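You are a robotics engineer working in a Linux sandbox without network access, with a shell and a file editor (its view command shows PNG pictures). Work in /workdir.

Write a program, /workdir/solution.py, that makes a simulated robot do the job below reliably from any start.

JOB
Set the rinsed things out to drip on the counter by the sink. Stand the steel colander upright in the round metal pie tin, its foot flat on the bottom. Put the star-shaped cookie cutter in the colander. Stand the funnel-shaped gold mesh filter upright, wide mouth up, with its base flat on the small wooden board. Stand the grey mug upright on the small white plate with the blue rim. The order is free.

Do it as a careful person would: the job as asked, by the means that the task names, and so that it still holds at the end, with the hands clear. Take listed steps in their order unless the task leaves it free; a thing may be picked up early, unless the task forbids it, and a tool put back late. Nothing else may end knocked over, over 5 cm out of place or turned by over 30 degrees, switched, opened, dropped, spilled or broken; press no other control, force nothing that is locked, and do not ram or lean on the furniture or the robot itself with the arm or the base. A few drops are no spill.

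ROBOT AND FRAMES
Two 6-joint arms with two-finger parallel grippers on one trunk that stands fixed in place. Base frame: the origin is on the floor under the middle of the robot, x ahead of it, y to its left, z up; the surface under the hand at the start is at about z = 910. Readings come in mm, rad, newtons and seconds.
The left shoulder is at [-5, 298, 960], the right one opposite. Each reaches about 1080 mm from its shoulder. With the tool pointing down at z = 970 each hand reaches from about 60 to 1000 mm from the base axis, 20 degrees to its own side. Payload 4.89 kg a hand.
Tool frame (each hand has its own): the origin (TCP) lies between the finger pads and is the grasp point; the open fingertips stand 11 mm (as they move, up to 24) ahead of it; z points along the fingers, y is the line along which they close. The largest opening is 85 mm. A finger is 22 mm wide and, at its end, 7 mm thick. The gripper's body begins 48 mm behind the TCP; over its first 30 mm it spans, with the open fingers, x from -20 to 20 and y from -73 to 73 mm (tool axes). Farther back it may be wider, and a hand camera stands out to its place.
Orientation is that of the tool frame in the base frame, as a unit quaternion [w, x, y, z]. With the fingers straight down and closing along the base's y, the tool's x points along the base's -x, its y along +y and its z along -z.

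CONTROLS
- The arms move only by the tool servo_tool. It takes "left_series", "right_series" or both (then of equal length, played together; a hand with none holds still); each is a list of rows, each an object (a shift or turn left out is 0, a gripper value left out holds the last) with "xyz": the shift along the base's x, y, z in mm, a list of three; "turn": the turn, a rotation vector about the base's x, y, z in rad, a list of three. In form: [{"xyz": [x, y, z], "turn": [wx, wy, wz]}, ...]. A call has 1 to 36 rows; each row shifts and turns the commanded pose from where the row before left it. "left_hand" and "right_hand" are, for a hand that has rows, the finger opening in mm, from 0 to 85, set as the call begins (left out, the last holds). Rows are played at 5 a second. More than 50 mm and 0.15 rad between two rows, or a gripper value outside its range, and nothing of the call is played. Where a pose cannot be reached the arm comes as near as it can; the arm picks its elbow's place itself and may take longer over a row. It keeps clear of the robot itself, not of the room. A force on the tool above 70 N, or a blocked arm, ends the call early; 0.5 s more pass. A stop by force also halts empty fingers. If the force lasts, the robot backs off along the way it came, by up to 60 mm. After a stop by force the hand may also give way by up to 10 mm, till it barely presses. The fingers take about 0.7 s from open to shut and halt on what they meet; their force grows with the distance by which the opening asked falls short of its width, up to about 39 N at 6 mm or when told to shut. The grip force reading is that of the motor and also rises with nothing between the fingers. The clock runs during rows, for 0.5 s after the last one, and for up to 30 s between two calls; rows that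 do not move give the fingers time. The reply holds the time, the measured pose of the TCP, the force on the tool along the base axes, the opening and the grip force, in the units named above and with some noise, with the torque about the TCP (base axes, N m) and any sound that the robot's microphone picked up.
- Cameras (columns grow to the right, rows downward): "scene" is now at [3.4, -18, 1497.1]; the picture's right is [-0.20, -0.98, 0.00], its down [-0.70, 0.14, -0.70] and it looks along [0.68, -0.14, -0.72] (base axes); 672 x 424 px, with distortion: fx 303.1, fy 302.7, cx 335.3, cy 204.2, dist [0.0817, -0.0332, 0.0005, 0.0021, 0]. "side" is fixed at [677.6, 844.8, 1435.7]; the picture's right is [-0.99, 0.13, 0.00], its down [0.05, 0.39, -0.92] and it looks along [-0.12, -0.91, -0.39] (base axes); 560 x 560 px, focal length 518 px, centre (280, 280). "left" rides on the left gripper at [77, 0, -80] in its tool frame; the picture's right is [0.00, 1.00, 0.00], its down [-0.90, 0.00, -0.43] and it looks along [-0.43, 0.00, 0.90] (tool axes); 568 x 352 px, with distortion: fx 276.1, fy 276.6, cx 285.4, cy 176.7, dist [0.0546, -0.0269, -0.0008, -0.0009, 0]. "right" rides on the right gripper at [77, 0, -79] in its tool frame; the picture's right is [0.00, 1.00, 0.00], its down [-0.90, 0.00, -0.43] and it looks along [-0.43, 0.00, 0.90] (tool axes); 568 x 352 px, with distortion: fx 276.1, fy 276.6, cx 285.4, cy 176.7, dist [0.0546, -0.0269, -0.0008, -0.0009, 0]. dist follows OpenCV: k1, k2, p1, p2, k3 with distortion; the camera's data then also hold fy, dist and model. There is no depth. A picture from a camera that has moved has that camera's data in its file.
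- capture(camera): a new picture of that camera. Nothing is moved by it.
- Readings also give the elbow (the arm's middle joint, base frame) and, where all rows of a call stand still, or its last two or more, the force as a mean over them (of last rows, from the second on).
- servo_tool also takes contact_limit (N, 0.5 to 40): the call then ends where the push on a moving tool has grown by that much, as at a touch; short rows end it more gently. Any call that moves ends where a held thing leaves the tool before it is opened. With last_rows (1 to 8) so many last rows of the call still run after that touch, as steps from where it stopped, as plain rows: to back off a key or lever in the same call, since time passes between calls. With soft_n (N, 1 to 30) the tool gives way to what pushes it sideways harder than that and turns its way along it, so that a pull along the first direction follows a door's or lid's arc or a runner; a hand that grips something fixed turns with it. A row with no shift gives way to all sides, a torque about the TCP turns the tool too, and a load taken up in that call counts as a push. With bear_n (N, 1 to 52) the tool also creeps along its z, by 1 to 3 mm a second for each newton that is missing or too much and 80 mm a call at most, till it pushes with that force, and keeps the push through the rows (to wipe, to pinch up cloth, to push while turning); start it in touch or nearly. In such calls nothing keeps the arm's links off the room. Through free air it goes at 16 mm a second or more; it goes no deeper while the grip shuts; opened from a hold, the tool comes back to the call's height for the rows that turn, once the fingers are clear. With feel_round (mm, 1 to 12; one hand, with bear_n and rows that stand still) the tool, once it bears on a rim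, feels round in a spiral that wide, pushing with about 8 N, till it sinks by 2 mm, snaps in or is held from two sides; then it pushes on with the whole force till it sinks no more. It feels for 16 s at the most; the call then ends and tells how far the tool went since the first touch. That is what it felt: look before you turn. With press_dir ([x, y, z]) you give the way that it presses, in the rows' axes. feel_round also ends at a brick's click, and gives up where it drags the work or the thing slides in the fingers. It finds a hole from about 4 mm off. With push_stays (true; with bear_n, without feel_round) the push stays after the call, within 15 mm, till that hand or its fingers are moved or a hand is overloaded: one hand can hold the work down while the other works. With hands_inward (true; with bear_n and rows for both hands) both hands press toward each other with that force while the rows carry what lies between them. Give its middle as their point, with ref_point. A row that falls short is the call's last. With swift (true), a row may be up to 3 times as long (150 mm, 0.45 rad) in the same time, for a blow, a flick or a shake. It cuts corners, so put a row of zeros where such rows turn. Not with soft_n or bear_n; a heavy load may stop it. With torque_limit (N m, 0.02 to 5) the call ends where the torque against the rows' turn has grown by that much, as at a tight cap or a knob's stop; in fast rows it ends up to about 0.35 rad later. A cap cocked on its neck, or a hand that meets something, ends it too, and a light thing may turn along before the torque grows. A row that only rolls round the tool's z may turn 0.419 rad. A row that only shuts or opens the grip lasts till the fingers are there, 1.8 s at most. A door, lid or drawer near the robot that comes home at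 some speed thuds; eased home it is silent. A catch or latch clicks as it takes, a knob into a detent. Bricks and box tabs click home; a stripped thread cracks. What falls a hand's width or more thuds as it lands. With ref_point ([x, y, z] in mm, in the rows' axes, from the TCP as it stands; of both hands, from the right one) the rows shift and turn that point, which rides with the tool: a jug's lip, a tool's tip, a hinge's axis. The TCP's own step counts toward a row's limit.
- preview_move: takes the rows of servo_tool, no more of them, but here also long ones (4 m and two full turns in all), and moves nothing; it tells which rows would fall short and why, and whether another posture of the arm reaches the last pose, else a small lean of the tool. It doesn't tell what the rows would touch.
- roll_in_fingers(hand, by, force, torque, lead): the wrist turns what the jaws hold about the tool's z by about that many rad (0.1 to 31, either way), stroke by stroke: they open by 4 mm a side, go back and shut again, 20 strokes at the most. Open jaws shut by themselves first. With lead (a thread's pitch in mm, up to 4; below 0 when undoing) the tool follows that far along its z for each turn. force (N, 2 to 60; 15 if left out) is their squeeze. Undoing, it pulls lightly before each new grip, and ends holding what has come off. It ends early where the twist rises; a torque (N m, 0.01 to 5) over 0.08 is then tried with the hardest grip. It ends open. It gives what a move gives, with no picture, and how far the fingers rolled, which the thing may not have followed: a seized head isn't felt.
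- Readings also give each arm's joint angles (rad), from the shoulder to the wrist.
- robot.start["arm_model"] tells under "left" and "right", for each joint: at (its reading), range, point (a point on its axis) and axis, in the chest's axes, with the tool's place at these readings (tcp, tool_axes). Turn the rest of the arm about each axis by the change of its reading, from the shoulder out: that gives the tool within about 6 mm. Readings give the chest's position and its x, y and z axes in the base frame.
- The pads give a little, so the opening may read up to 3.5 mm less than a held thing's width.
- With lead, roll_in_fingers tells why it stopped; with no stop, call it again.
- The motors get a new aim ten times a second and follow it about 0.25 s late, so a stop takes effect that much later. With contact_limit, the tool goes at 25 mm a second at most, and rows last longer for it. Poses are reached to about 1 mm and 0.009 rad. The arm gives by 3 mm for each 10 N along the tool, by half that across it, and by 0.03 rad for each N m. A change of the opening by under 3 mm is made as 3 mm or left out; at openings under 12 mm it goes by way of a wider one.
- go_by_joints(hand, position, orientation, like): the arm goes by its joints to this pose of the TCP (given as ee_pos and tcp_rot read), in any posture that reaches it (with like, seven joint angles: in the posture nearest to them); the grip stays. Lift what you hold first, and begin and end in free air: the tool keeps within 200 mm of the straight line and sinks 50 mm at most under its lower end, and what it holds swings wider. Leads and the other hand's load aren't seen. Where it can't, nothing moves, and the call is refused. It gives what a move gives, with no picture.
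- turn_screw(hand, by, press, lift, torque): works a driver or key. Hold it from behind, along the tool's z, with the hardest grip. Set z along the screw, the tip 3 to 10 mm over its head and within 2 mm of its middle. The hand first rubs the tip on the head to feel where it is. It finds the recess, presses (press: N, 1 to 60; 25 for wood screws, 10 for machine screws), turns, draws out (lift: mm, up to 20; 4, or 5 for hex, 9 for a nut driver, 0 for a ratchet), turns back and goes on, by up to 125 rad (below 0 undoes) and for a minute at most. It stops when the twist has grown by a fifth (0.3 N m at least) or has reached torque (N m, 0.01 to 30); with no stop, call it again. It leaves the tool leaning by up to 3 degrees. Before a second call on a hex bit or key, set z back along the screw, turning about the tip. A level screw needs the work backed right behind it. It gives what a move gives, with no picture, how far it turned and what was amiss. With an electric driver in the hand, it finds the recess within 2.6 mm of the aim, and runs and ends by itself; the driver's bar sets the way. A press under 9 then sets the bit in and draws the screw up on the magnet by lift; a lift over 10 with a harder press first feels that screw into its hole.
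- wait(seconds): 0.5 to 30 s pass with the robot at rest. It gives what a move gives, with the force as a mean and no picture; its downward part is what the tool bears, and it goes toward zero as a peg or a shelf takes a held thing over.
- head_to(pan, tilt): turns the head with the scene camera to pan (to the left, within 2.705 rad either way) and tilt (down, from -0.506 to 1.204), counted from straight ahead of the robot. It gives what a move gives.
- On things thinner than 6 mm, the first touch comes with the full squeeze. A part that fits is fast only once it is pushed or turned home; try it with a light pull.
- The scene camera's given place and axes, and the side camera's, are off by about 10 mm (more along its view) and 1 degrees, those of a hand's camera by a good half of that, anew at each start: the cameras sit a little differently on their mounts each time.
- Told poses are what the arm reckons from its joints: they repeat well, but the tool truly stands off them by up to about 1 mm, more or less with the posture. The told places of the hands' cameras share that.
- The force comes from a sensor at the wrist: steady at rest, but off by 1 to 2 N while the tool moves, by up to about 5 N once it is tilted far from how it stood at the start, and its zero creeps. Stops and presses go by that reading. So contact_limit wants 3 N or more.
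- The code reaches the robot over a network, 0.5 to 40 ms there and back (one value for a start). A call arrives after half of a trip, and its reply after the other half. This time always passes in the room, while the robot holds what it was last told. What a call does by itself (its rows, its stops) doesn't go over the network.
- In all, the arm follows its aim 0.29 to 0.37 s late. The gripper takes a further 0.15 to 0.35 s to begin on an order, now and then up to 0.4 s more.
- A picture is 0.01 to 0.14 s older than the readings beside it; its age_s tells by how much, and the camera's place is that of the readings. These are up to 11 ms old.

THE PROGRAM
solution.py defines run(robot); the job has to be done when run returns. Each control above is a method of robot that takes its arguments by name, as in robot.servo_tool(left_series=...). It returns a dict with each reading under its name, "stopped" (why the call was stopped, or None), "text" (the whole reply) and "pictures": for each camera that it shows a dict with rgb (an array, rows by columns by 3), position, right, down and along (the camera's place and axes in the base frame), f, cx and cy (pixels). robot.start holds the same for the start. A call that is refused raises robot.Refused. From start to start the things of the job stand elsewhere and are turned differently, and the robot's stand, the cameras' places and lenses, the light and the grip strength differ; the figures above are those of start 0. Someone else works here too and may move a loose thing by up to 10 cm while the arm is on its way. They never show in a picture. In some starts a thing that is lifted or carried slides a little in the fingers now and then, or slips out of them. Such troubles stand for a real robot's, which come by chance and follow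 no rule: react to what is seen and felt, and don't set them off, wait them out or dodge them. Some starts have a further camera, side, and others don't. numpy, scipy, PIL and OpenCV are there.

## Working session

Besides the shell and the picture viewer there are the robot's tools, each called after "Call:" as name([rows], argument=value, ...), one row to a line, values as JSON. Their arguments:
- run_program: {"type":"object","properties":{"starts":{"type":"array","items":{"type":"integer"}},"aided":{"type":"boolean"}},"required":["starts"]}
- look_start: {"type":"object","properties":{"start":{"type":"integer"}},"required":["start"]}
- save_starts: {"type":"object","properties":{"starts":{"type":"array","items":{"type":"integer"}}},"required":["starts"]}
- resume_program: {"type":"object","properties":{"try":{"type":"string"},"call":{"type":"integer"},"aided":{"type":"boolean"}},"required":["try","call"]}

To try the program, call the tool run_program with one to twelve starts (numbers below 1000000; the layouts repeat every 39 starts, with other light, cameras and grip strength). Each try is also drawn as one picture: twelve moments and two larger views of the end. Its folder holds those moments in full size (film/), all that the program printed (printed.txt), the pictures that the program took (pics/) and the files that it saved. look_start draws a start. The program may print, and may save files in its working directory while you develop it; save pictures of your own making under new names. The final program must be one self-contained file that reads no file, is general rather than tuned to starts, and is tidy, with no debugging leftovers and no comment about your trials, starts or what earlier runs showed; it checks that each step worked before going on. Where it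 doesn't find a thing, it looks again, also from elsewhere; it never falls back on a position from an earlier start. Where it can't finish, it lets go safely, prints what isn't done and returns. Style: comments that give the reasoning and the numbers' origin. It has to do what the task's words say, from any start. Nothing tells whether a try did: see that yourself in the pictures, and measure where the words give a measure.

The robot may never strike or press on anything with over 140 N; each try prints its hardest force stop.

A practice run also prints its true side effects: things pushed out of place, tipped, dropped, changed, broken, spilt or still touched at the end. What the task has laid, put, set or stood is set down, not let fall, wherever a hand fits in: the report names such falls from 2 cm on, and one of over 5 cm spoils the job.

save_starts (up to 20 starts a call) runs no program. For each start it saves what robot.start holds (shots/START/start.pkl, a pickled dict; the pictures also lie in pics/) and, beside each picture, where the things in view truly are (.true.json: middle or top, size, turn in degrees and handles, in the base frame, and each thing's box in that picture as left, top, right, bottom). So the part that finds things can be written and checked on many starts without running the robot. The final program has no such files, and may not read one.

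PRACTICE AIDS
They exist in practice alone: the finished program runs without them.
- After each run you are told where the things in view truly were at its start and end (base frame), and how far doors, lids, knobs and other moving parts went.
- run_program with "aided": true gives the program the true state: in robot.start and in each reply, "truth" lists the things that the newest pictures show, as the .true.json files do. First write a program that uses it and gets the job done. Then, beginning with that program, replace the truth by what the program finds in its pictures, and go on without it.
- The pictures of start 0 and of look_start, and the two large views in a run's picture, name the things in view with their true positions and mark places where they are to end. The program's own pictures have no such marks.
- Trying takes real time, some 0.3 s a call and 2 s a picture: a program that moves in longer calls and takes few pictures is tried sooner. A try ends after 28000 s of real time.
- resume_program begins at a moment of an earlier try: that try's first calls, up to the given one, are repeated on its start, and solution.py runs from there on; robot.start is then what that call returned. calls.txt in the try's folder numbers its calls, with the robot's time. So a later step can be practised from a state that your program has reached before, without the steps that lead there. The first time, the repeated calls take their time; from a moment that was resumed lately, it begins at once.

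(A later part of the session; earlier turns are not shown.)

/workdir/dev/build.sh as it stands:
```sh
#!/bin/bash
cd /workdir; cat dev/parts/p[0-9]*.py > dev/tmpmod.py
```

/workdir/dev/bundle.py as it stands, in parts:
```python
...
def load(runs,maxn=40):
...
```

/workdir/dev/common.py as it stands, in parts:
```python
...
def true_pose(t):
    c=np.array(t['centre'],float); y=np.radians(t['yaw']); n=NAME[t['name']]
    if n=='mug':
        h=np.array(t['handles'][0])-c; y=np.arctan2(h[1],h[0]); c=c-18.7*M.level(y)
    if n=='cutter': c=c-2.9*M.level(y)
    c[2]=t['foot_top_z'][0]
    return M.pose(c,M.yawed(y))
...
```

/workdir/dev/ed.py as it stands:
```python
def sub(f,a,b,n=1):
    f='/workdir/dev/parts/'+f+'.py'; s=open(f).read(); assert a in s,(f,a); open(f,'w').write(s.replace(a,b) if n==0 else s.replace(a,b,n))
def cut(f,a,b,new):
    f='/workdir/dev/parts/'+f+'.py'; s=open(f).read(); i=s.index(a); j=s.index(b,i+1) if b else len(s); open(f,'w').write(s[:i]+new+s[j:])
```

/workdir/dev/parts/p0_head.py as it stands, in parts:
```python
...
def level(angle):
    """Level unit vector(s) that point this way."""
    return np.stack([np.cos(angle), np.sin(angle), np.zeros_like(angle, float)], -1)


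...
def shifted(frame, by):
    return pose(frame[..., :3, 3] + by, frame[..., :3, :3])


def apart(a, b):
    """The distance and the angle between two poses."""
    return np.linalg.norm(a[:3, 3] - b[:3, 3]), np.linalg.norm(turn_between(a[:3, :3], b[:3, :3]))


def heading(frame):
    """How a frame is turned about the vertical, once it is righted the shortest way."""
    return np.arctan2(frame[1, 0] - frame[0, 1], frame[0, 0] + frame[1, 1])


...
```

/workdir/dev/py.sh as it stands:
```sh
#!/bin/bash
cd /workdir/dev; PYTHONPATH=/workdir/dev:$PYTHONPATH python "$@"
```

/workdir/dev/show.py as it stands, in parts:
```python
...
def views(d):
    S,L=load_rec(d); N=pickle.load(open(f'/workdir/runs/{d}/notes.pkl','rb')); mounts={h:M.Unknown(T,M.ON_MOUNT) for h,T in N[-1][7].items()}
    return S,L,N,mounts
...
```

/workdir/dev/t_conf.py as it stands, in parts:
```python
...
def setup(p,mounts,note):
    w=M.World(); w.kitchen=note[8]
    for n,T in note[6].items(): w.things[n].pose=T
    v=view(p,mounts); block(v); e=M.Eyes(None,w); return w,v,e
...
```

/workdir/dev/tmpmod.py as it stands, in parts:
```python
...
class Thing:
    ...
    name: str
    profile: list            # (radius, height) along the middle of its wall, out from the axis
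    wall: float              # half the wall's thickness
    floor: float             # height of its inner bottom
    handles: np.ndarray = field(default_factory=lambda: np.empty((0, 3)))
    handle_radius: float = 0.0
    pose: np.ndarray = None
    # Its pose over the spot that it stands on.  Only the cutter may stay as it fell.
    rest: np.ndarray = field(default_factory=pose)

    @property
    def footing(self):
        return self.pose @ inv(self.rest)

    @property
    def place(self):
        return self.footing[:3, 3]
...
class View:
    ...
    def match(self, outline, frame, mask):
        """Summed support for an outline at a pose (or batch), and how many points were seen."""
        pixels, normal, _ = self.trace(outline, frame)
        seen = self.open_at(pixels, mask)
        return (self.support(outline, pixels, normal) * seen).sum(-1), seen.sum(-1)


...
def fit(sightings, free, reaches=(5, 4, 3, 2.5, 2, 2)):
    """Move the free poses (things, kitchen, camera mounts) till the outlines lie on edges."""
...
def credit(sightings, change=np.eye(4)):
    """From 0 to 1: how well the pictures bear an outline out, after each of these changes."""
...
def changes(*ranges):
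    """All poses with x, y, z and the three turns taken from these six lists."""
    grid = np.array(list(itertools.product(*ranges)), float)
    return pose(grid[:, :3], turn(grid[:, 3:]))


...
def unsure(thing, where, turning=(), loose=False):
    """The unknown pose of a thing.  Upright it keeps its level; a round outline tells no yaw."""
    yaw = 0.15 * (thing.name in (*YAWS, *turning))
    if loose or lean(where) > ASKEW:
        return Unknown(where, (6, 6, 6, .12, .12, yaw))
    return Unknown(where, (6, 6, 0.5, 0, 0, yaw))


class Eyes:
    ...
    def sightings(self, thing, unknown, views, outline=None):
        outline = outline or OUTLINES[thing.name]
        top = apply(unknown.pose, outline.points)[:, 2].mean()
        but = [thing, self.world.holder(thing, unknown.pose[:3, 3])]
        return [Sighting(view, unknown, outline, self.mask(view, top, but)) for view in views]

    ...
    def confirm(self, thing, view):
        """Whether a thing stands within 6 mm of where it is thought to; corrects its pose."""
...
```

```bash
cd /workdir && cat dev/t_conf.py dev/t_askew.py dev/t_plan.py dev/common.py dev/low.sh dev/tr.sh; ls runs | tail -50 | tr '\n' ' '; df -h /workdir | tail -1
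```

```text
# replay confirm/load on recorded pictures, from the true pose (and from false poses)
from show import *
from cal import block
rng=np.random.default_rng(0)
def setup(p,mounts,note):
    w=M.World(); w.kitchen=note[8]
    for n,T in note[6].items(): w.things[n].pose=T
    v=view(p,mounts); block(v); e=M.Eyes(None,w); return w,v,e
if __name__=='__main__':
  for d in eval(sys.argv[1]):
    S,L,N,mounts=views(d); seen=[]
    for note in N:
        kind,n,score,T,k=note[:5]; p=S[k]
        if kind!='confirm' or n not in p['truth'] or (len(sys.argv)>2 and n not in sys.argv[2]): continue
        if any(M.apart(p['tool'],t)[0]<8 and n==m for t,m in seen): continue
        seen.append((p['tool'],n))
        w,v,e=setup(p,mounts,note); th=w.things[n]; T0=true_pose(p['truth'][n]); res=[]; e.note=lambda kind,thing,s,T: res.append((s,T))
        th.pose=M.shifted(T0,[1.5,-1.5,0]); e.confirm(th,v)
        for i in range(12):
            th.pose=M.shifted(T0,M.level(i*.52+.2)*(16,25,50)[i%3]); e.confirm(th,v)
        print(d,k,n,f'{res[0][0]:.2f} err',(res[0][1]-T0)[:3,3],'false',[round(float(max(r[0] for r in res[1+j::3])),2) for j in range(3)])
from show import *
CASES=[('014_start8',17,'cutter'),('014_start29',16,'cutter'),('014_start17',15,'cutter'),('014_start31',19,'cutter'),('014_start12',19,'cutter'),('014_start33',23,'cutter'),
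('014_start8',26,'colander'),('014_start17',25,'colander'),('014_start24',27,'colander'),('014_start29',26,'colander'),('014_start0',27,'colander'),
('014_start24',36,'filter'),('014_start31',44,'filter'),('014_start33',41,'filter'),('014_start8',36,'filter'),
('014_start8',45,'mug'),('014_start24',46,'mug'),('014_start29',43,'mug')]
def setup(d,k,name,n=3):
    S,L,N,mounts=views(d); note=[x for x in N if x[4]<=k][-1]
    w=M.World(); w.kitchen=note[8]; w.surveyed=True
    for nm,T in note[6].items(): w.things[nm].pose=T
    e=M.Eyes(None,w); e.mounts=mounts; V=[]
    for p in S[k-n+1:k+1]:
        v=view(p,mounts); st=p['state']
        w.arms={h:(M.joints_for(h,M.pose(st[h+'_ee_pos'],quat_to_R(st[h+'_tcp_rot']))),min(st[h+'_width'],85.)) for h in M.INWARD}
        e.mask_robot(v,p['cam']); V.append(v)
    t=None
    for p in S[k-n+1:k+1]: t=p['truth'].get(name,t)
    return w,e,V,t
def err(th,T,t):
    if t is None: return 'no truth'
    c=M.apply(T,np.array([[0,0,t['size'][2]/2]]))[0]-t['centre']
    return f"d{np.round(c).tolist()} tilt {np.degrees(M.lean(T)):.0f}/{t['tilt']}"
def candidates(e,th,V,reach=130):
    but=[th,*e.world.holders(th)]; seeds=[]
    def sight(u): return [M.Sighting(v,u,M.close_outline(th,u.pose,v,handle=False),e.mask(v,u.pose[2,3]+th.height/2,but)) for v in V]
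    out=[]
    def ref(T,c):
        u=M.Unknown(T,(8,8,8,.15,.15,.15*(th.name=='cutter')))
        for reaches in (np.array([1.6,1.3,1])*(2+th.radius/25),(3,2.5,2,2)):
            s=sight(u); M.fit(s,[u],reaches)
        out.append((M.credit(s),c,0,u.pose))
    for c,T in enumerate(M.askew_guesses(th,V,lambda view,h:e.mask(view,h,but),th.place,reach)[:20]): ref(T,c)
    top=M.pose(th.height*M.UP)
    for c in range(20,40):
        T=max(out,key=lambda x:x[0])[3]
        ref(T@top@M.pose(3*M.dice.normal(size=3),M.turn(4/th.radius*M.dice.normal(size=3)))@M.inv(top),c)
    return sorted(out,key=lambda x:-x[0])
if __name__=='__main__':
    ims=[]
    for i in eval(sys.argv[1]):
        d,k,name=CASES[i]; w,e,V,t=setup(d,k,name); th=w.things[name]; t0=time.time()
        out=candidates(e,th,V); best=out[0]
        other=next((o for o in out if np.linalg.norm(o[3][:3,3]-best[3][:3,3])>12 or np.linalg.norm(o[3][:3,2]-best[3][:3,2])>.15),None)
        print(i,d,name,f'{time.time()-t0:.0f}s best {best[0]:.2f} (seed {best[1]:.2f} {best[2]:.2f})',err(th,best[3],t),'| next',other and f'{other[0]:.2f} '+err(th,other[3],t),flush=True)
        for v in V:
            g=np.clip((v.rgb/np.percentile(v.rgb,98))**0.7*235,0,255).astype(np.uint8); z=3 if name=='cutter' else 1 if name=='colander' else 1.6
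            im=cv2.resize(g,None,fx=z,fy=z,interpolation=cv2.INTER_CUBIC); draw(im,v,M.close_outline(th,best[3],v,handle=False),best[3],z,(255,0,0))
            c=(v.project(M.apply(best[3],np.array([[0,0,th.height/2]])))[0]*z).astype(int); im=cv2.copyMakeBorder(im,120,120,120,120,0); c=np.clip(c,0,np.array(im.shape[1::-1])-240)
            im=im[c[1]:c[1]+240,c[0]:c[0]+240][...,::-1].copy(); cv2.putText(im,str(i),(4,16),0,.6,(0,255,255),2); ims.append(im)
    mont(ims,sys.argv[2],6,1)
from common import *
def perturb(w,rng):
    n=rng.choice(list(w.things)); t=w.things[n]; P=t.pose.copy()
    for _ in range(200):
        t.pose=M.shifted(P,100*M.level(rng.uniform(0,7))); pts=M.apply(t.pose,t.balls[0]); k=w.in_kitchen(pts)
        if t.place[2]>915 and not w.over(M.SINK,t.place,-t.foot): continue
        if t.place[2]<915 and w.over(M.SINK,pts).any(): continue
        if k[:,0].min()<20 or k[:,1].min()<0 or w.over(M.BASINS,pts).any(): continue
        if min(M.box_gap(w.kitchen@f,h,r,pts).min() for f,h,r in M.FURNITURE)<12: continue
        if min(min(o.gap(pts).min(),t.gap(M.apply(o.pose,o.balls[0])).min(),np.linalg.norm(o.place-t.place)-max(o.radius,t.radius)) for o in w.known() if o is not t)<15: continue
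        return n
    t.pose=P; return None
if __name__=='__main__':
  for s in eval(sys.argv[1]):
    if s%39==3: continue
    w=world(s%39); out=[]; t0=time.time()
    if s>=39: out.append(str(perturb(w,np.random.default_rng(s))))
    todo=list(M.GOALS.items())*2; done=set()
    for a,b in todo:
        if a in done: continue
        th,tg=w.things[a],w.things[b]; t1=time.time(); k=0
        for ld in M.plan_loads(w,th,tg):
            hand,g=ld.hand,ld.grip; T=th.pose@g.tool; k+=1
            try:
                for o in M.INWARD:
                    if o!=hand and w.arms[o][0] is not M.PARKED: M.plan_swing(w,o,M.PARKED,85.); w.arms[o]=(M.PARKED,85.)
                p1=M.plan_swing(w,hand,M.joints_for(hand,M.backed(T,g.way_in)),g.opening)
                p2=M.plan_delivery(w,ld,tg,th.stance+[0,0,M.lift_for(th),0]); hv=p2[-1]
            except M.Trouble as x: out.append('(noway)'); continue
            w.move(th,M.pose(M.seat(tg),M.yawed(hv[3]))); w.arms[hand]=(M.joints_for(hand,M.backed(th.pose@g.tool,g.way_in)),g.opening)
            out.append(f"{a[:3]} {hand[0]} t{180-np.degrees(M.lean(T)):.0f} s{len(p1)-1} z{','.join(str(int(z-910)) for z in p2[:,2])} y{np.degrees(hv[3]-p2[0,3]):.0f} {time.time()-t1:.0f}s"); done.add(a); break
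        else: out.append(f'{a[:3]} NONE {time.time()-t1:.0f}s')
    for h in M.INWARD:
        try: M.plan_swing(w,h,M.PARKED,85.)
        except M.Trouble: out.append('NOPARK')
    print(s,'' if len(done)==4 else 'FAIL',' | '.join(out),flush=True)
from vis import *
from base import quat_to_R
import tmpmod as M, time, os
np.set_printoptions(precision=1,suppress=True,linewidth=200)
NAME={'colander':'colander','pie tin':'pie tin','star cookie cutter':'cutter','mesh filter cone':'filter','small board':'board','grey mug':'mug','side plate':'plate'}
def true_pose(t):
    c=np.array(t['centre'],float); y=np.radians(t['yaw']); n=NAME[t['name']]
    if n=='mug':
        h=np.array(t['handles'][0])-c; y=np.arctan2(h[1],h[0]); c=c-18.7*M.level(y)
    if n=='cutter': c=c-2.9*M.level(y)
    c[2]=t['foot_top_z'][0]
    return M.pose(c,M.yawed(y))
def start_truth(s):
    T={}
    for f in glob.glob(f'/workdir/shots/{s}/pics/*.true.json'):
        for t in json.load(open(f))['things']:
            if t['name'] in NAME: T[NAME[t['name']]]=true_pose(t)
    return T
def start_views(s):
    st=pickle.load(open(f'/workdir/shots/{s}/start.pkl','rb')); V=[]
    cache=f'/workdir/dev/cache/m{s}.pkl'; C=pickle.load(open(cache,'rb')) if os.path.exists(cache) else {}
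    for h in ('left','right'):
        m=M.Unknown(np.eye(4),(3,3,7,.011,.011,.011))
        v=M.View(st['pictures'][h],m,M.pose(st[h+'_ee_pos'],quat_to_R(st[h+'_tcp_rot'])),st[h+'_width'])
        if h in C: m.pose=C[h]
        else: M.fit_mount(v); C[h]=m.pose
        b=M.hand_balls(v.width); b=b[b[:,0]<40]; v.paint_balls(v.blocked,M.apply(v.tool,b[:,:3]),b[:,3]); v.blocked=cv2.dilate(v.blocked,np.ones((9,9)))
        v.rgb=st['pictures'][h]['rgb']; V.append(v)
    os.makedirs('/workdir/dev/cache',exist_ok=True); pickle.dump(C,open(cache,'wb'))
    return V
def draw(im,v,o,T,s=1,col=(0,255,0),mask=None):
    px=v.trace(o,T)[0]
    if mask is not None: px=px[v.open_at(px,mask)]
    for u in px: cv2.circle(im,(int((u[0]+.5)*s),int((u[1]+.5)*s)),0 if s<2 else 1,col,-1)
OFF=pickle.load(open('/workdir/dev/off.pkl','rb'))
def world(s):
    w=M.World(); w.kitchen=M.pose(np.r_[OFF[s]+[322,-604],0])
    for n,T in start_truth(s).items(): w.things[n].pose=T
    w.surveyed=True; w.arms={h:(M.PARKED,85.) for h in M.INWARD}
    w.kitchen=M.pose(np.r_[OFF[s]+[322,-604],0])
    return w
def why(w,hand,tool,width):
    q=M.joints_for(hand,tool); _,c,r=M.arm_balls(hand,q,width); out=[]
    for i,(f,h,rd) in enumerate(M.FURNITURE+M.WORKTOPS):
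        g=M.box_gap(w.kitchen@f,h,rd,c)-r; out.append((g.min(),f'F{i}',g.argmin()))
    for n,t in w.things.items():
        g=(t.gap(c)-r)[M.PADS:]; out.append((g.min(),n,g.argmin()+M.PADS))
    return ' '.join(f'{n}:b{b}:{g:.0f}' for g,n,b in sorted(out)[:3])
def load_rec(d):
    S,L=pickle.load(open(f'/workdir/runs/{d}/rec.pkl','rb')); s=int(d.split('start')[1])
    cur=dict(pickle.load(open(f'/workdir/shots/{s%39}/start.pkl','rb'))) if s<40 else {}
    k=0
    for i,(n,a,o) in enumerate(L):
        if 'left_ee_pos' in o: cur=o
        while k<len(S) and S[k]['call']==i+1:
            p=S[k]; k+=1; p['state']=p.get('state',cur); p['truth']={NAME[t['name']]:t for t in (p['reply'].get('truth') or []) if t['name'] in NAME}
            if p['cam'] in M.INWARD: h=p['cam']; p['tool']=M.pose(p['state'][h+'_ee_pos'],quat_to_R(p['state'][h+'_tcp_rot'])); p['width']=min(p['state'][h+'_width'],85.)
    return S,L
SURV=sorted([os.path.basename(d) for d in glob.glob('/workdir/runs/00[67]_*')],key=lambda d:int(d.split('start')[1]))
#!/bin/bash
# low.sh 'NNN_*' : notes with low scores
for d in /workdir/runs/$1; do awk -v d=$(basename $d) '($3=="confirm"&&$(NF>0)!=""){s=($4=="pie")?$6:$5; if(s<0.95)print d,$0} ($3=="load"){if($5<1.25&&$4!="cutter")print d,$0} ($3=="find"){s=($4=="pie")?$6:$5; if(s<1.12)print d,$0}' $d/trace.txt; done | sed -E 's/, / /g; s/ lean 0.0//; s/ tilt 0//; s/ at \[[^]]*\]//' | cut -c1-130
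#!/bin/bash
# tr.sh run from_call to_call
awk -v a=$2 -v b=$3 '{n=substr($1,2)+0; if(n>=a&&n<=b)print}' /workdir/runs/$1/trace.txt | sed -E "s/\{'(left|right)_hand': [0-9.]+\}//; s/\{'contact_limit': ([0-9.]+)\}/c\1/; s/stopped in row ([0-9]+).*changed.*/TOUCH r\1/; s/, / /g; s/ lean 0.0//; s/ tilt 0//; s/  +/ /g" | grep -v -E "w8[45]" | cut -c1-${4:-200}
007_start5 007_start7 007_start9 008_start0 009_start0 010_start1 010_start2 010_start4 010_start5 010_start6 010_start7 011_start10 011_start11 011_start12 011_start13 011_start4 011_start7 011_start8 011_start9 012_start14 012_start15 012_start16 012_start17 012_start18 012_start19 012_start20 012_start21 012_start22 012_start23 012_start7 012_start9 013_start24 013_start25 013_start26 013_start27 013_start29 013_start30 013_start31 013_start32 013_start33 013_start34 013_start35 014_start0 014_start12 014_start17 014_start24 014_start29 014_start31 014_start33 014_start8 /dev/vda        252G  4.3G   77G   6% /
```

```bash
cd /workdir/dev && bash build.sh && cat show.py && time ./py.sh t_conf.py "[os.path.basename(d) for d in sorted(glob.glob('/workdir/runs/013_*'))]" cutter 2>&1 | cut -c1-120
```

```text
from common import *
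from mont import mont
def tpose(t):
    T=true_pose(t); return T
def views(d):
    S,L=load_rec(d); N=pickle.load(open(f'/workdir/runs/{d}/notes.pkl','rb')); mounts={h:M.Unknown(T,M.ON_MOUNT) for h,T in N[-1][7].items()}
    return S,L,N,mounts
def view(p,mounts):
    v=M.View(p,mounts[p['cam']],p['tool'],p['width']); v.rgb=p['rgb']; return v
if __name__=='__main__':
    d=sys.argv[1]; S,L,N,mounts=views(d); ims=[]; sc=float(sys.argv[3]) if len(sys.argv)>3 else 1; over=(sys.argv[4] if len(sys.argv)>4 else 'te')
    for k in eval(sys.argv[2]):
        p=S[k]; v=view(p,mounts); g=np.clip((p['rgb']/np.percentile(p['rgb'],98))**0.7*235,0,255).astype(np.uint8)
        im=cv2.resize(g,None,fx=sc,fy=sc,interpolation=cv2.INTER_CUBIC)
        if 't' in over:
            for n,t in p['truth'].items(): draw(im,v,M.OUTLINES[n],tpose(t),sc,(0,255,0))
        if 'e' in over:
            for kind,n,score,T,shot,*_ in N:
                if shot==k and T is not None: draw(im,v,M.OUTLINES[n],T,sc,(255,0,0))
        cv2.putText(im,str(k),(4,16),0,.6,(255,255,0),2); ims.append(im[...,::-1].copy())
    mont(ims,'/workdir/dev/m1.png',2 if sc>1 or len(ims)<5 else 3,1)
Traceback (most recent call last):
  File "/workdir/dev/t_conf.py", line 17, in <module>
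    w,v,e=setup(p,mounts,note); th=w.things[n]; T0=true_pose(p['truth'][n]); res=[]; e.note=lambda kind,thing,s,T: res.a
          ~~~~~^^^^^^^^^^^^^^^
  File "/workdir/dev/t_conf.py", line 6, in setup
    w=M.World(); w.kitchen=note[8]
  File "/workdir/dev/tmpmod.py", line 452, in __init__
    self.things = make_things()
                  ~~~~~~~~~~~^^
  File "/workdir/dev/tmpmod.py", line 397, in make_things
    Thing("colander", [(0, 21), (54, 21), (60, 1.5), (54, 21.1), (76, 37), (92, 58),
    ~~~~~^^^^^^^^^^^^^^^^^^^^^^^^^^^^^^^^^^^^^^^^^^^^^^^^^^^^^^^^^^^^^^^^^^^^^^^^^^^
  File "<string>", line 10, in __init__
TypeError: 'NoneType' object is not callable
real	0m0.860s
user	0m0.637s
sys	0m0.182s
```

```bash
cd /workdir/dev && cat > /tmp/e.py <<'E'
from ed import *
sub('p2_world','field(default_factory=pose)','field(default_factory=lambda: np.eye(4))')
E
./py.sh /tmp/e.py; bash build.sh; time ./py.sh t_conf.py "[os.path.basename(d) for d in sorted(glob.glob('/workdir/runs/013_*'))]" cutter 2>&1 | cut -c1-120
```

```text
013_start24 8 cutter 1.58 err [ 1.6  0.3 -0.1] false [0.6, 0.9, 0.0]
013_start24 9 cutter 2.40 err [ 1.3  0.4 -0.1] false [0.61, 0.53, 0.0]
013_start24 19 cutter 1.35 err [0.1 1.2 0. ] false [0.6, 0.35, 0.47]
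013_start24 50 cutter 1.58 err [ 0.8  0.6 -0. ] false [0.62, 0.47, 0.79]
013_start25 9 cutter 2.09 err [ 0.5 -0.3 -0. ] false [0.9, 0.79, 0.0]
013_start25 10 cutter 2.44 err [ 0.9 -0.5  0. ] false [0.62, 0.6, 0.0]
013_start25 20 cutter 1.81 err [ 1.2 -0.1 -0. ] false [0.65, 0.47, 0.35]
013_start25 55 cutter 1.42 err [ 1.2  0.3 -0. ] false [0.5, 0.45, 0.59]
013_start26 10 cutter 1.63 err [-0.2  0.7 -0. ] false [0.75, 0.63, 0.0]
013_start26 11 cutter 2.06 err [-0.3  0.5 -0. ] false [0.74, 0.55, 0.0]
013_start26 20 cutter 1.22 err [-0.6  0.6 -0. ] false [0.49, 0.35, 0.42]
013_start26 52 cutter 1.85 err [ 1.3  0.7 -0. ] false [0.73, 0.64, 0.73]
013_start27 8 cutter 1.34 err [ 0.7 -1.1 -0.1] false [0.77, 0.69, 0.0]
013_start27 9 cutter 2.27 err [ 0.4 -0.9 -0.1] false [0.55, 0.72, 0.0]
013_start27 20 cutter 1.45 err [ 0.2 -0.3 -0. ] false [0.61, 0.54, 0.25]
013_start27 49 cutter 1.22 err [-0.5 -2.1 -0. ] false [0.51, 0.43, 0.7]
013_start29 8 cutter 2.14 err [-0.  -0.8 -0.1] false [0.62, 0.85, 0.0]
013_start29 9 cutter 2.71 err [ 0.2 -1.1 -0. ] false [0.81, 0.66, 0.0]
013_start29 20 cutter 1.43 err [-0.  -1.3 -0. ] false [0.58, 0.45, 0.26]
013_start29 49 cutter 1.69 err [-0.   0.2 -0. ] false [0.7, 0.62, 0.7]
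013_start30 9 cutter 1.67 err [ 0.9  1.  -0. ] false [0.67, 0.48, 0.0]
013_start30 10 cutter 2.30 err [ 0.4  1.3 -0. ] false [0.71, 0.5, 0.0]
013_start30 21 cutter 1.33 err [0.3 0.7 0. ] false [0.61, 0.58, 0.39]
013_start30 51 cutter 1.44 err [ 1.2  0.  -0. ] false [0.73, 0.54, 0.63]
013_start31 9 cutter 2.15 err [-0.5 -1.2 -0.1] false [0.67, 0.63, 0.0]
013_start31 10 cutter 2.65 err [-0.4 -1.2 -0. ] false [0.6, 0.73, 0.0]
013_start31 18 cutter 1.38 err [-0.7 -1.1 -0. ] false [0.56, 0.46, 0.41]
013_start31 47 cutter 1.38 err [-0.5  0.6 -0. ] false [0.47, 0.4, 0.53]
013_start32 8 cutter 1.93 err [ 0.4 -0.1 -0.1] false [0.76, 0.66, 0.06]
013_start32 9 cutter 2.52 err [ 0.5 -0.   0.1] false [0.6, 0.87, 0.0]
013_start32 18 cutter 1.49 err [-0.2 -0.6 -0. ] false [0.6, 0.46, 0.37]
013_start32 47 cutter 1.65 err [-0.2 -0.3 -0. ] false [0.64, 0.51, 0.47]
013_start33 8 cutter 1.94 err [-0.4 -0.2 -0. ] false [0.74, 0.81, 0.0]
013_start33 9 cutter 2.42 err [-0.4 -0.4 -0. ] false [0.64, 0.82, 0.0]
013_start33 18 cutter 1.84 err [-0.2  0.5  0. ] false [0.54, 0.63, 0.48]
013_start33 46 cutter 1.76 err [ 0.6  0.2 -0. ] false [0.58, 0.46, 0.64]
013_start34 8 cutter 0.00 err [ 0.1 -0.1  0. ] false [0.0, 0.49, 0.03]
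013_start34 11 cutter 2.42 err [-0.9 -1.1 -0.1] false [0.72, 0.82, 0.0]
013_start34 12 cutter 2.81 err [-0.8 -1.   0. ] false [0.72, 0.87, 0.0]
013_start34 21 cutter 1.47 err [-0.6 -0.7 -0. ] false [0.52, 0.39, 0.31]
013_start34 48 cutter 1.92 err [-0.2 -0.1 -0. ] false [0.65, 0.56, 0.47]
013_start35 8 cutter 1.62 err [-0.2  2.1  0. ] false [0.73, 0.62, 0.0]
013_start35 9 cutter 0.00 err [-0.8  2.1  0.1] false [0.0, 0.0, 0.05]
013_start35 12 cutter 2.60 err [-0.8  2.  -0. ] false [0.72, 0.51, 0.0]
013_start35 13 cutter 2.05 err [-0.6  1.6  0. ] false [0.45, 0.16, 0.0]
013_start35 23 cutter 1.48 err [-1.2  1.5 -0. ] false [0.64, 0.46, 0.33]
013_start35 51 cutter 1.95 err [ 0.6  0.  -0. ] false [0.8, 0.48, 0.69]
real	0m30.722s
user	0m29.763s
sys	0m1.448s
```

```bash
cd /workdir/dev && (./py.sh t_conf.py "[os.path.basename(d) for d in sorted(glob.glob('/workdir/runs/013_*'))]" > o1.txt 2>&1 &  ./py.sh t_conf.py "[os.path.basename(d) for d in sorted(glob.glob('/workdir/runs/012_*'))]" > o2.txt 2>&1; wait); cat > /tmp/s.py <<'E'
import re,numpy as np,collections
D=collections.defaultdict(list)
for f in ('o1.txt','o2.txt'):
  for l in open('/workdir/dev/'+f):
    m=re.match(r'(\S+) (\d+) (.+?) (-?\d\.\d\d) err \[(.*?)\] false \[(.*)\]',l)
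    if not m: print(l); continue
    D[m[3]].append((float(m[4]),eval(m[6]),m[1][3:]+':'+m[2],np.linalg.norm(np.array(m[5].split(),float))))
for n,v in D.items():
    print(n,len(v),'true low',[(s,w) for s,_,w,_ in sorted(v)[:7]],'\n   median',np.median([x[0] for x in v]))
    for j in range(3): print('   false',j,[round(x,2) for x in sorted(x[1][j] for x in v)[-6:]])
    print('   err',np.round(sorted(x[3] for x in v)[-5:],1))
E
python /tmp/s.py
```

```text
cutter 98 true low [(0.0, '_start35:9'), (0.0, '_start34:8'), (1.2, '_start7:8'), (1.2, '_start18:8'), (1.22, '_start26:20'), (1.22, '_start27:49'), (1.23, '_start14:50')] 
   median 1.8
   false 0 [0.9, 0.97, 0.97, 0.98, 0.99, 1.11]
   false 1 [0.89, 0.89, 0.9, 0.94, 0.94, 1.06]
   false 2 [0.71, 0.72, 0.73, 0.78, 0.79, 0.81]
   err [2.1 2.1 2.2 2.2 2.2]
colander 138 true low [(0.71, '_start25:22'), (0.73, '_start35:25'), (0.8, '_start15:22'), (0.8, '_start25:55'), (0.83, '_start9:53'), (0.83, '_start14:22'), (0.89, '_start22:21')] 
   median 1.355
   false 0 [0.77, 0.77, 0.82, 0.85, 0.85, 0.88]
   false 1 [0.57, 0.59, 0.59, 0.62, 0.62, 0.63]
   false 2 [0.37, 0.39, 0.42, 0.43, 0.45, 0.46]
   err [1.6 1.6 1.8 1.9 2.8]
pie tin 71 true low [(0.0, '_start14:51'), (0.0, '_start15:51'), (0.0, '_start22:51'), (0.0, '_start23:61'), (0.0, '_start25:56'), (0.0, '_start26:53'), (0.0, '_start29:50')] 
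   median 1.14
   false 0 [1.19, 1.2, 1.21, 1.24, 1.27, 1.32]
   false 1 [0.63, 0.68, 0.7, 0.84, 1.03, 1.17]
   false 2 [0.38, 0.41, 0.43, 0.43, 0.44, 0.46]
   err [2.4 2.4 2.5 2.5 2.8]
filter 93 true low [(0.98, '_start20:61'), (1.07, '_start29:51'), (1.08, '_start30:53'), (1.13, '_start27:51'), (1.14, '_start7:57'), (1.19, '_start9:37'), (1.2, '_start9:55')] 
   median 1.43
   false 0 [1.0, 1.05, 1.41, 1.52, 1.58, 1.6]
   false 1 [0.61, 0.63, 0.72, 0.85, 0.86, 0.88]
   false 2 [0.36, 0.38, 0.39, 0.47, 0.51, 0.67]
   err [3.  3.2 3.3 3.3 3.3]
board 69 true low [(0.77, '_start20:45'), (0.86, '_start33:36'), (0.88, '_start34:37'), (0.94, '_start27:39'), (0.97, '_start7:44'), (0.99, '_start20:44'), (0.99, '_start27:38')] 
   median 1.16
   false 0 [1.02, 1.06, 1.07, 1.11, 1.14, 1.21]
   false 1 [0.87, 0.88, 0.9, 0.99, 1.01, 1.05]
   false 2 [0.82, 0.85, 0.88, 0.95, 0.98, 1.01]
   err [4.2 4.3 5.  5.3 6. ]
mug 96 true low [(0.14, '_start23:52'), (0.23, '_start23:48'), (0.78, '_start23:47'), (0.84, '_start23:51'), (1.06, '_start16:41'), (1.14, '_start16:42'), (1.16, '_start30:50')] 
   median 1.4449999999999998
   false 0 [1.44, 1.46, 1.51, 1.56, 1.6, 1.7]
   false 1 [0.86, 0.86, 0.91, 0.91, 1.03, 1.21]
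   false 2 [0.72, 0.75, 0.79, 0.96, 1.0, 1.18]
   err [2.6 2.8 3.2 3.7 4.3]
plate 69 true low [(1.17, '_start32:44'), (1.18, '_start35:48'), (1.24, '_start23:57'), (1.25, '_start30:48'), (1.26, '_start27:46'), (1.26, '_start33:43'), (1.31, '_start26:49')] 
   median 1.49
   false 0 [1.75, 1.78, 1.78, 1.79, 1.79, 1.8]
   false 1 [1.49, 1.49, 1.5, 1.52, 1.54, 1.63]
   false 2 [0.12, 0.12, 0.12, 0.15, 0.16, 0.21]
   err [2.4 2.4 2.4 4.  4.7]
```

```bash
cd /workdir/dev && python - <<'E'
s=open('t_conf.py').read()
s=s.replace("for i in range(12):\n            th.pose=M.shifted(T0,M.level(i*.52+.2)*(16,25,50)[i%3]); e.confirm(th,v)","for i in range(16):\n            th.pose=M.shifted(T0,M.level(i//4*np.pi/2+M.heading(T0)+(i%2)*.06)*(16,25,50,95)[i%4]); e.confirm(th,v)")
s=s.replace("max(r[0] for r in res[1+j::3])),2) for j in range(3)","max(r[0]*(M.apart(r[1],T0)[0]>7) for r in res[1+j::4])),2) for j in range(4)")
open('t_conf.py','w').write(s)
E
sed -i 's/for j in range(3)/for j in range(4)/' /tmp/s.py; cp /tmp/s.py s_conf.py
(./py.sh t_conf.py "[os.path.basename(d) for d in sorted(glob.glob('/workdir/runs/013_*'))]" > o1.txt 2>&1 &  ./py.sh t_conf.py "[os.path.basename(d) for d in sorted(glob.glob('/workdir/runs/012_*'))]" > o2.txt 2>&1; wait); python s_conf.py | grep -v "true low"; grep -h "start23" o2.txt | grep mug; grep -E "mug" ../runs/012_start23/trace.txt | cut -c1-170
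```

```text
   median 1.8
   false 0 [0.91, 0.96, 0.97, 0.97, 1.0, 1.01]
   false 1 [0.89, 0.97, 0.99, 1.03, 1.03, 1.07]
   false 2 [0.74, 0.75, 0.78, 0.78, 0.85, 0.9]
   false 3 [0.7, 0.73, 0.86, 1.02, 1.04, 1.05]
   err [2.1 2.1 2.2 2.2 2.2]
   median 1.355
   false 0 [0.82, 0.84, 0.87, 0.92, 0.97, 1.05]
   false 1 [0.56, 0.58, 0.59, 0.6, 0.61, 0.62]
   false 2 [0.35, 0.35, 0.36, 0.37, 0.37, 0.43]
   false 3 [0.23, 0.23, 0.26, 0.27, 0.27, 0.3]
   err [1.6 1.6 1.8 1.9 2.8]
   median 1.14
   false 0 [0.74, 0.75, 0.76, 0.77, 0.82, 0.87]
   false 1 [0.55, 0.56, 0.6, 0.6, 0.62, 0.64]
   false 2 [0.45, 0.46, 0.46, 0.47, 0.49, 0.64]
   false 3 [0.33, 0.33, 0.38, 0.39, 0.47, 0.61]
   err [2.4 2.4 2.5 2.5 2.8]
   median 1.43
   false 0 [0.9, 0.95, 0.99, 1.0, 1.12, 1.13]
   false 1 [0.59, 0.63, 0.65, 0.7, 0.86, 0.92]
   false 2 [0.4, 0.41, 0.41, 0.41, 0.46, 0.53]
   false 3 [0.27, 0.29, 0.3, 0.32, 0.36, 0.42]
   err [3.  3.2 3.3 3.3 3.3]
   median 1.16
   false 0 [1.02, 1.06, 1.07, 1.1, 1.14, 1.21]
   false 1 [1.01, 1.03, 1.07, 1.11, 1.13, 1.19]
   false 2 [1.03, 1.05, 1.08, 1.08, 1.09, 1.13]
   false 3 [0.99, 1.0, 1.01, 1.07, 1.08, 1.11]
   err [4.2 4.3 5.  5.3 6. ]
   median 1.4449999999999998
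   false 0 [0.91, 0.92, 0.94, 0.95, 1.14, 1.18]
   false 1 [0.91, 0.99, 1.04, 1.05, 1.11, 1.27]
   false 2 [0.73, 0.76, 0.85, 0.85, 1.05, 1.2]
   false 3 [0.63, 0.73, 0.73, 0.75, 0.8, 0.83]
   err [2.6 2.8 3.2 3.7 4.3]
   median 1.49
   false 0 [0.21, 0.21, 0.23, 0.24, 0.34, 0.93]
   false 1 [0.2, 0.21, 0.21, 0.22, 0.28, 0.55]
   false 2 [0.11, 0.11, 0.13, 0.14, 0.15, 0.22]
   false 3 [0.11, 0.11, 0.14, 0.16, 0.22, 0.25]
   err [2.4 2.4 2.4 4.  4.7]
012_start23 40 mug 1.69 err [ 0.3 -0.2  0.6] false [0.57, 1.11, 0.46, 0.49]
012_start23 41 mug 1.48 err [0.2 0.1 0.5] false [0.91, 0.79, 0.65, 0.45]
012_start23 47 mug 0.78 err [3.3 1.5 0.9] false [0.89, 0.83, 0.85, 0.47]
012_start23 48 mug 0.23 err [1.  0.2 0.2] false [0.0, 0.14, 0.42, 0.41]
012_start23 51 mug 0.84 err [3.9 1.6 0.9] false [0.76, 0.91, 0.69, 0.61]
012_start23 52 mug 0.14 err [2.4 1.  0.4] false [0.0, 0.19, 0.3, 0.75]
012_start23 59 mug 1.39 err [ 0.1 -0.5  0.5] false [0.63, 0.34, 0.31, 0.31]
012_start23 63 mug 1.61 err [-0.6 -0.4  0. ] false [0.49, 0.42, 0.53, 0.1]
#17 p7 find mug 1.33 at [862.3, 191.8, 920.9] yaw 0 lean 0.0 err [24.0, -15.2, -0.6] true yaw 110 tilt 0
#17 p7 handle mug 0.07 at [862.3, 191.8, 920.9] yaw 110 lean 0.0 err [-1.1, 2.4, -0.6] true yaw 110 tilt 0
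#17 p7 handle mug 0.09 at [862.4, 191.8, 920.8] yaw 110 lean 0.0 err [-1.0, 2.3, -0.7] true yaw 110 tilt 0
#21 p8 handle mug 0.47 at [862.4, 191.8, 920.8] yaw 110 lean 0.0 err [-1.0, 2.3, -0.7] true yaw 110 tilt 0
#101 p40 confirm mug 1.68 at [863.7, 189.3, 921.5] yaw 111 lean 0.0 err [-0.1, -0.3, 0.0] true yaw 110 tilt 0
#104 p41 confirm mug 1.52 at [863.6, 189.5, 921.7] yaw 111 lean 0.0 err [-0.2, -0.1, 0.2] true yaw 110 tilt 0
#106 p42 load mug 2.70 at [862.3, 189.5, 922.2] yaw 114 lean 0.5 err [-0.3, -0.7, 0.8] true yaw 112 tilt 0
#108 p43 load mug 2.74 at [863.5, 187.3, 941.0] yaw 114 lean 1.5 err [0.2, -0.6, -0.0] true yaw 112 tilt 1
#110 p44 load mug 2.70 at [864.5, 186.8, 947.3] yaw 115 lean 0.8 err [0.2, -0.8, 0.5] true yaw 112 tilt 1
#116 p45 find mug 1.27 at [860.8, 157.8, 920.9] yaw 0 lean 0.0 err [26.5, -13.2, -0.6] true yaw 113 tilt 3
#116 p45 handle mug 0.27 at [860.8, 157.8, 920.9] yaw 114 lean 0.0 err [0.2, 3.9, -0.6] true yaw 113 tilt 3
#116 p45 handle mug 0.27 at [860.8, 157.8, 920.9] yaw 114 lean 0.0 err [0.2, 3.9, -0.6] true yaw 113 tilt 3
#124 p47 confirm mug 1.10 at [863.7, 155.1, 921.5] yaw 120 lean 0.0 err [1.4, 0.3, 0.0] true yaw 113 tilt 3
#127 p48 confirm mug 0.41 at [860.4, 153.4, 922.4] yaw 118 lean 0.0 err [-1.5, -1.1, 0.9] true yaw 113 tilt 3
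#131 p49 find mug 1.27 at [860.1, 156.5, 920.9] yaw 0 lean 0.0 err [25.8, -14.5, -0.6] true yaw 113 tilt 3
#131 p49 handle mug 0.20 at [860.1, 156.5, 920.9] yaw 116 lean 0.0 err [-1.1, 2.3, -0.6] true yaw 113 tilt 3
#131 p49 handle mug 0.20 at [860.1, 156.5, 920.9] yaw 116 lean 0.0 err [-1.1, 2.3, -0.6] true yaw 113 tilt 3
#135 p51 confirm mug 1.08 at [862.9, 155.0, 921.4] yaw 120 lean 0.0 err [0.6, 0.3, -0.1] true yaw 113 tilt 3
#138 p52 confirm mug 0.50 at [861.9, 154.7, 922.3] yaw 121 lean 0.0 err [-0.7, -0.3, 0.8] true yaw 113 tilt 3
#140 p53 load mug 2.04 at [864.3, 153.8, 925.4] yaw 121 lean 3.1 err [0.1, -0.1, 2.3] true yaw 114 tilt 1
#142 p54 load mug 2.43 at [864.3, 156.3, 945.7] yaw 122 lean 1.5 err [-1.1, -1.1, 1.5] true yaw 114 tilt 2
#144 p55 load mug 2.36 at [852.6, 91.7, 946.6] yaw 107 lean 0.9 err [-1.6, -0.9, 2.0] true yaw 99 tilt 4
#146 p56 load mug 2.07 at [842.6, 29.8, 947.5] yaw 92 lean 0.3 err [-2.1, -0.3, 0.9] true yaw 84 tilt 3
#148 p57 load mug 2.67 at [831.3, -32.1, 947.9] yaw 77 lean 0.4 err [-1.8, -0.1, 1.4] true yaw 70 tilt 3
#152 p58 load mug 2.32 at [832.2, -32.9, 920.7] yaw 81 lean 0.4 err [-3.9, 0.2, 1.3] true yaw 70 tilt 3
#152 p58 touch mug 3.02 at [832.2, -32.9, 920.7] yaw 81 lean 0.4 err [-3.9, 0.2, 1.3] true yaw 70 tilt 3
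#155 p59 confirm mug 1.38 at [831.7, -32.6, 917.7] yaw 80 lean 0.0 err [-0.9, -0.2, 0.2] true yaw 78 tilt 0
#167 p63 confirm mug 1.56 at [831.1, -32.7, 917.6] yaw 78 lean 0.0 err [-1.0, -0.4, 0.1] true yaw 78 tilt 0
```

```bash
cd /workdir/dev && cat > t_nudge.py <<'E'
from common import *
for d in sorted(glob.glob('/workdir/runs/'+sys.argv[1])):
    try: S,L=pickle.load(open(d+'/rec.pkl','rb'))
    except Exception: continue
    last={}; out=[]; w={'left':85,'right':85}; pos={}
    for i,(n,a,o) in enumerate(L):
        if 'left_width' in o: w={h:o[h+'_width'] for h in w}; pos={h:np.array(o[h+'_ee_pos']) for h in w}
        if n!='capture': continue
        for t in o.get('truth') or []:
            c=np.array(t['centre']); nm=t['name']
            if nm in last:
                c0,i0,y0=last[nm]
                held=any(min(x[2].get('left_width',85),x[2].get('right_width',85))<28 or (nm.startswith('star') and min(x[2].get('left_width',85),x[2].get('right_width',85))<60) for x in L[max(i0-2,0):i+1])
                if np.linalg.norm(c-c0)>12 and (not held or nm not in('colander','star cookie cutter','mesh filter cone','grey mug')): out.append(f"{nm} #{i0}-{i} {np.round(c-c0).tolist()} dyaw {t['yaw']-y0:.0f}")
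            last[nm]=(c,i,t['yaw'])
    if out: print(os.path.basename(d),out)
E
./py.sh t_nudge.py '01[0-3]_*'
```

```text
Traceback (most recent call last):
  File "/workdir/dev/t_nudge.py", line 15, in <module>
    last[nm]=(c,i,t['yaw'])
                  ~^^^^^^^
KeyError: 'yaw'
```

```bash
cd /workdir/dev && sed -i "s/t\['yaw'\]/t.get('yaw',0)/g" t_nudge.py; ./py.sh t_nudge.py '01[0-3]_*'
```

```text
010_start1 ['pie tin #47-50 [-2.0, 18.0, 0.0] dyaw -2']
010_start4 ['pie tin #44-47 [27.0, -158.0, 0.0] dyaw 16']
010_start5 ['mesh filter cone #74-80 [-29.0, -18.0, 0.0] dyaw 0']
011_start10 ['star cookie cutter #16-20 [-20.0, 64.0, 0.0] dyaw -4']
011_start4 ['star cookie cutter #16-20 [-25.0, 52.0, 0.0] dyaw -1', 'star cookie cutter #20-24 [-16.0, 31.0, 0.0] dyaw -1']
013_start25 ['mesh filter cone #84-87 [63.0, -63.0, 0.0] dyaw 1']
013_start34 ['star cookie cutter #16-19 [-55.0, 81.0, 0.0] dyaw -4']
013_start35 ['star cookie cutter #20-22 [-70.0, -53.0, 0.0] dyaw -3']
```

```bash
cd /workdir/dev && cat > t_board.py <<'E'
from t_conf import *
for d in [os.path.basename(d) for d in sorted(glob.glob('/workdir/runs/01[23]_*'))]:
    S,L,N,mounts=views(d); out=[]
    for note in N:
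        kind,n,score,T,k=note[:5]; p=S[k]
        if kind!='confirm' or n!='board' or n not in p['truth']: continue
        w,v,e=setup(p,mounts,note); th=w.things[n]; th.pose=true_pose(p['truth'][n])
        u=M.unsure(th,th.pose); s=e.sightings(th,u,[v]); M.fit(s,[u],(6,5,4,3,2.5,2,2))
        ys=np.arange(-100,101,2.); c=M.credit(s,M.changes([0],ys,[0],[0],[0],[0]))/.55
        out.append(f"{c[np.abs(ys)<7].max():.2f}/{c[np.abs(ys)>10].max():.2f}")
    print(d,out)
E
./py.sh t_board.py
```

```text
012_start14 ['1.08/0.75', '1.04/0.71', '1.21/0.90']
012_start15 ['1.03/0.73', '1.00/0.71', '1.30/0.98']
012_start16 ['1.25/0.95', '1.23/0.96', '1.40/0.77']
012_start17 ['1.21/0.98', '1.18/0.98', '1.35/0.77']
012_start18 ['1.21/1.21', '1.14/1.13', '1.35/0.95']
012_start19 ['1.21/1.03', '1.21/1.07', '1.42/1.08']
012_start20 ['1.00/1.00', '0.83/0.86', '1.19/0.79']
012_start21 ['1.15/0.66', '1.09/0.58', '1.37/1.02']
012_start22 ['1.15/0.80', '1.16/0.84', '1.28/0.92']
012_start23 ['1.26/0.90', '1.27/0.98', '1.36/0.99']
012_start7 ['1.05/0.72', '0.97/0.66', '1.26/0.60']
012_start9 ['1.14/0.97', '1.09/0.96', '1.31/0.80']
013_start24 ['1.25/0.90', '1.18/0.89', '1.35/1.08']
013_start25 ['1.08/0.86', '1.09/0.88', '1.21/1.04']
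013_start26 ['1.07/0.72', '1.09/0.70', '1.30/0.94']
013_start27 ['0.99/0.44', '0.95/0.45', '1.19/0.85']
013_start29 ['1.15/1.00', '1.06/0.97', '1.19/0.72']
013_start30 ['1.12/1.16', '1.06/1.08', '1.32/0.97']
013_start31 ['1.06/0.67', '1.02/0.65', '1.34/0.79']
013_start32 ['1.21/0.96', '1.12/0.91', '1.33/0.94']
013_start33 ['1.04/1.01', '0.91/0.89', '1.30/0.83']
013_start34 ['0.88/0.86', '1.12/0.80', '1.26/0.92']
013_start35 ['1.16/0.93', '1.16/0.99', '1.27/0.72']
```

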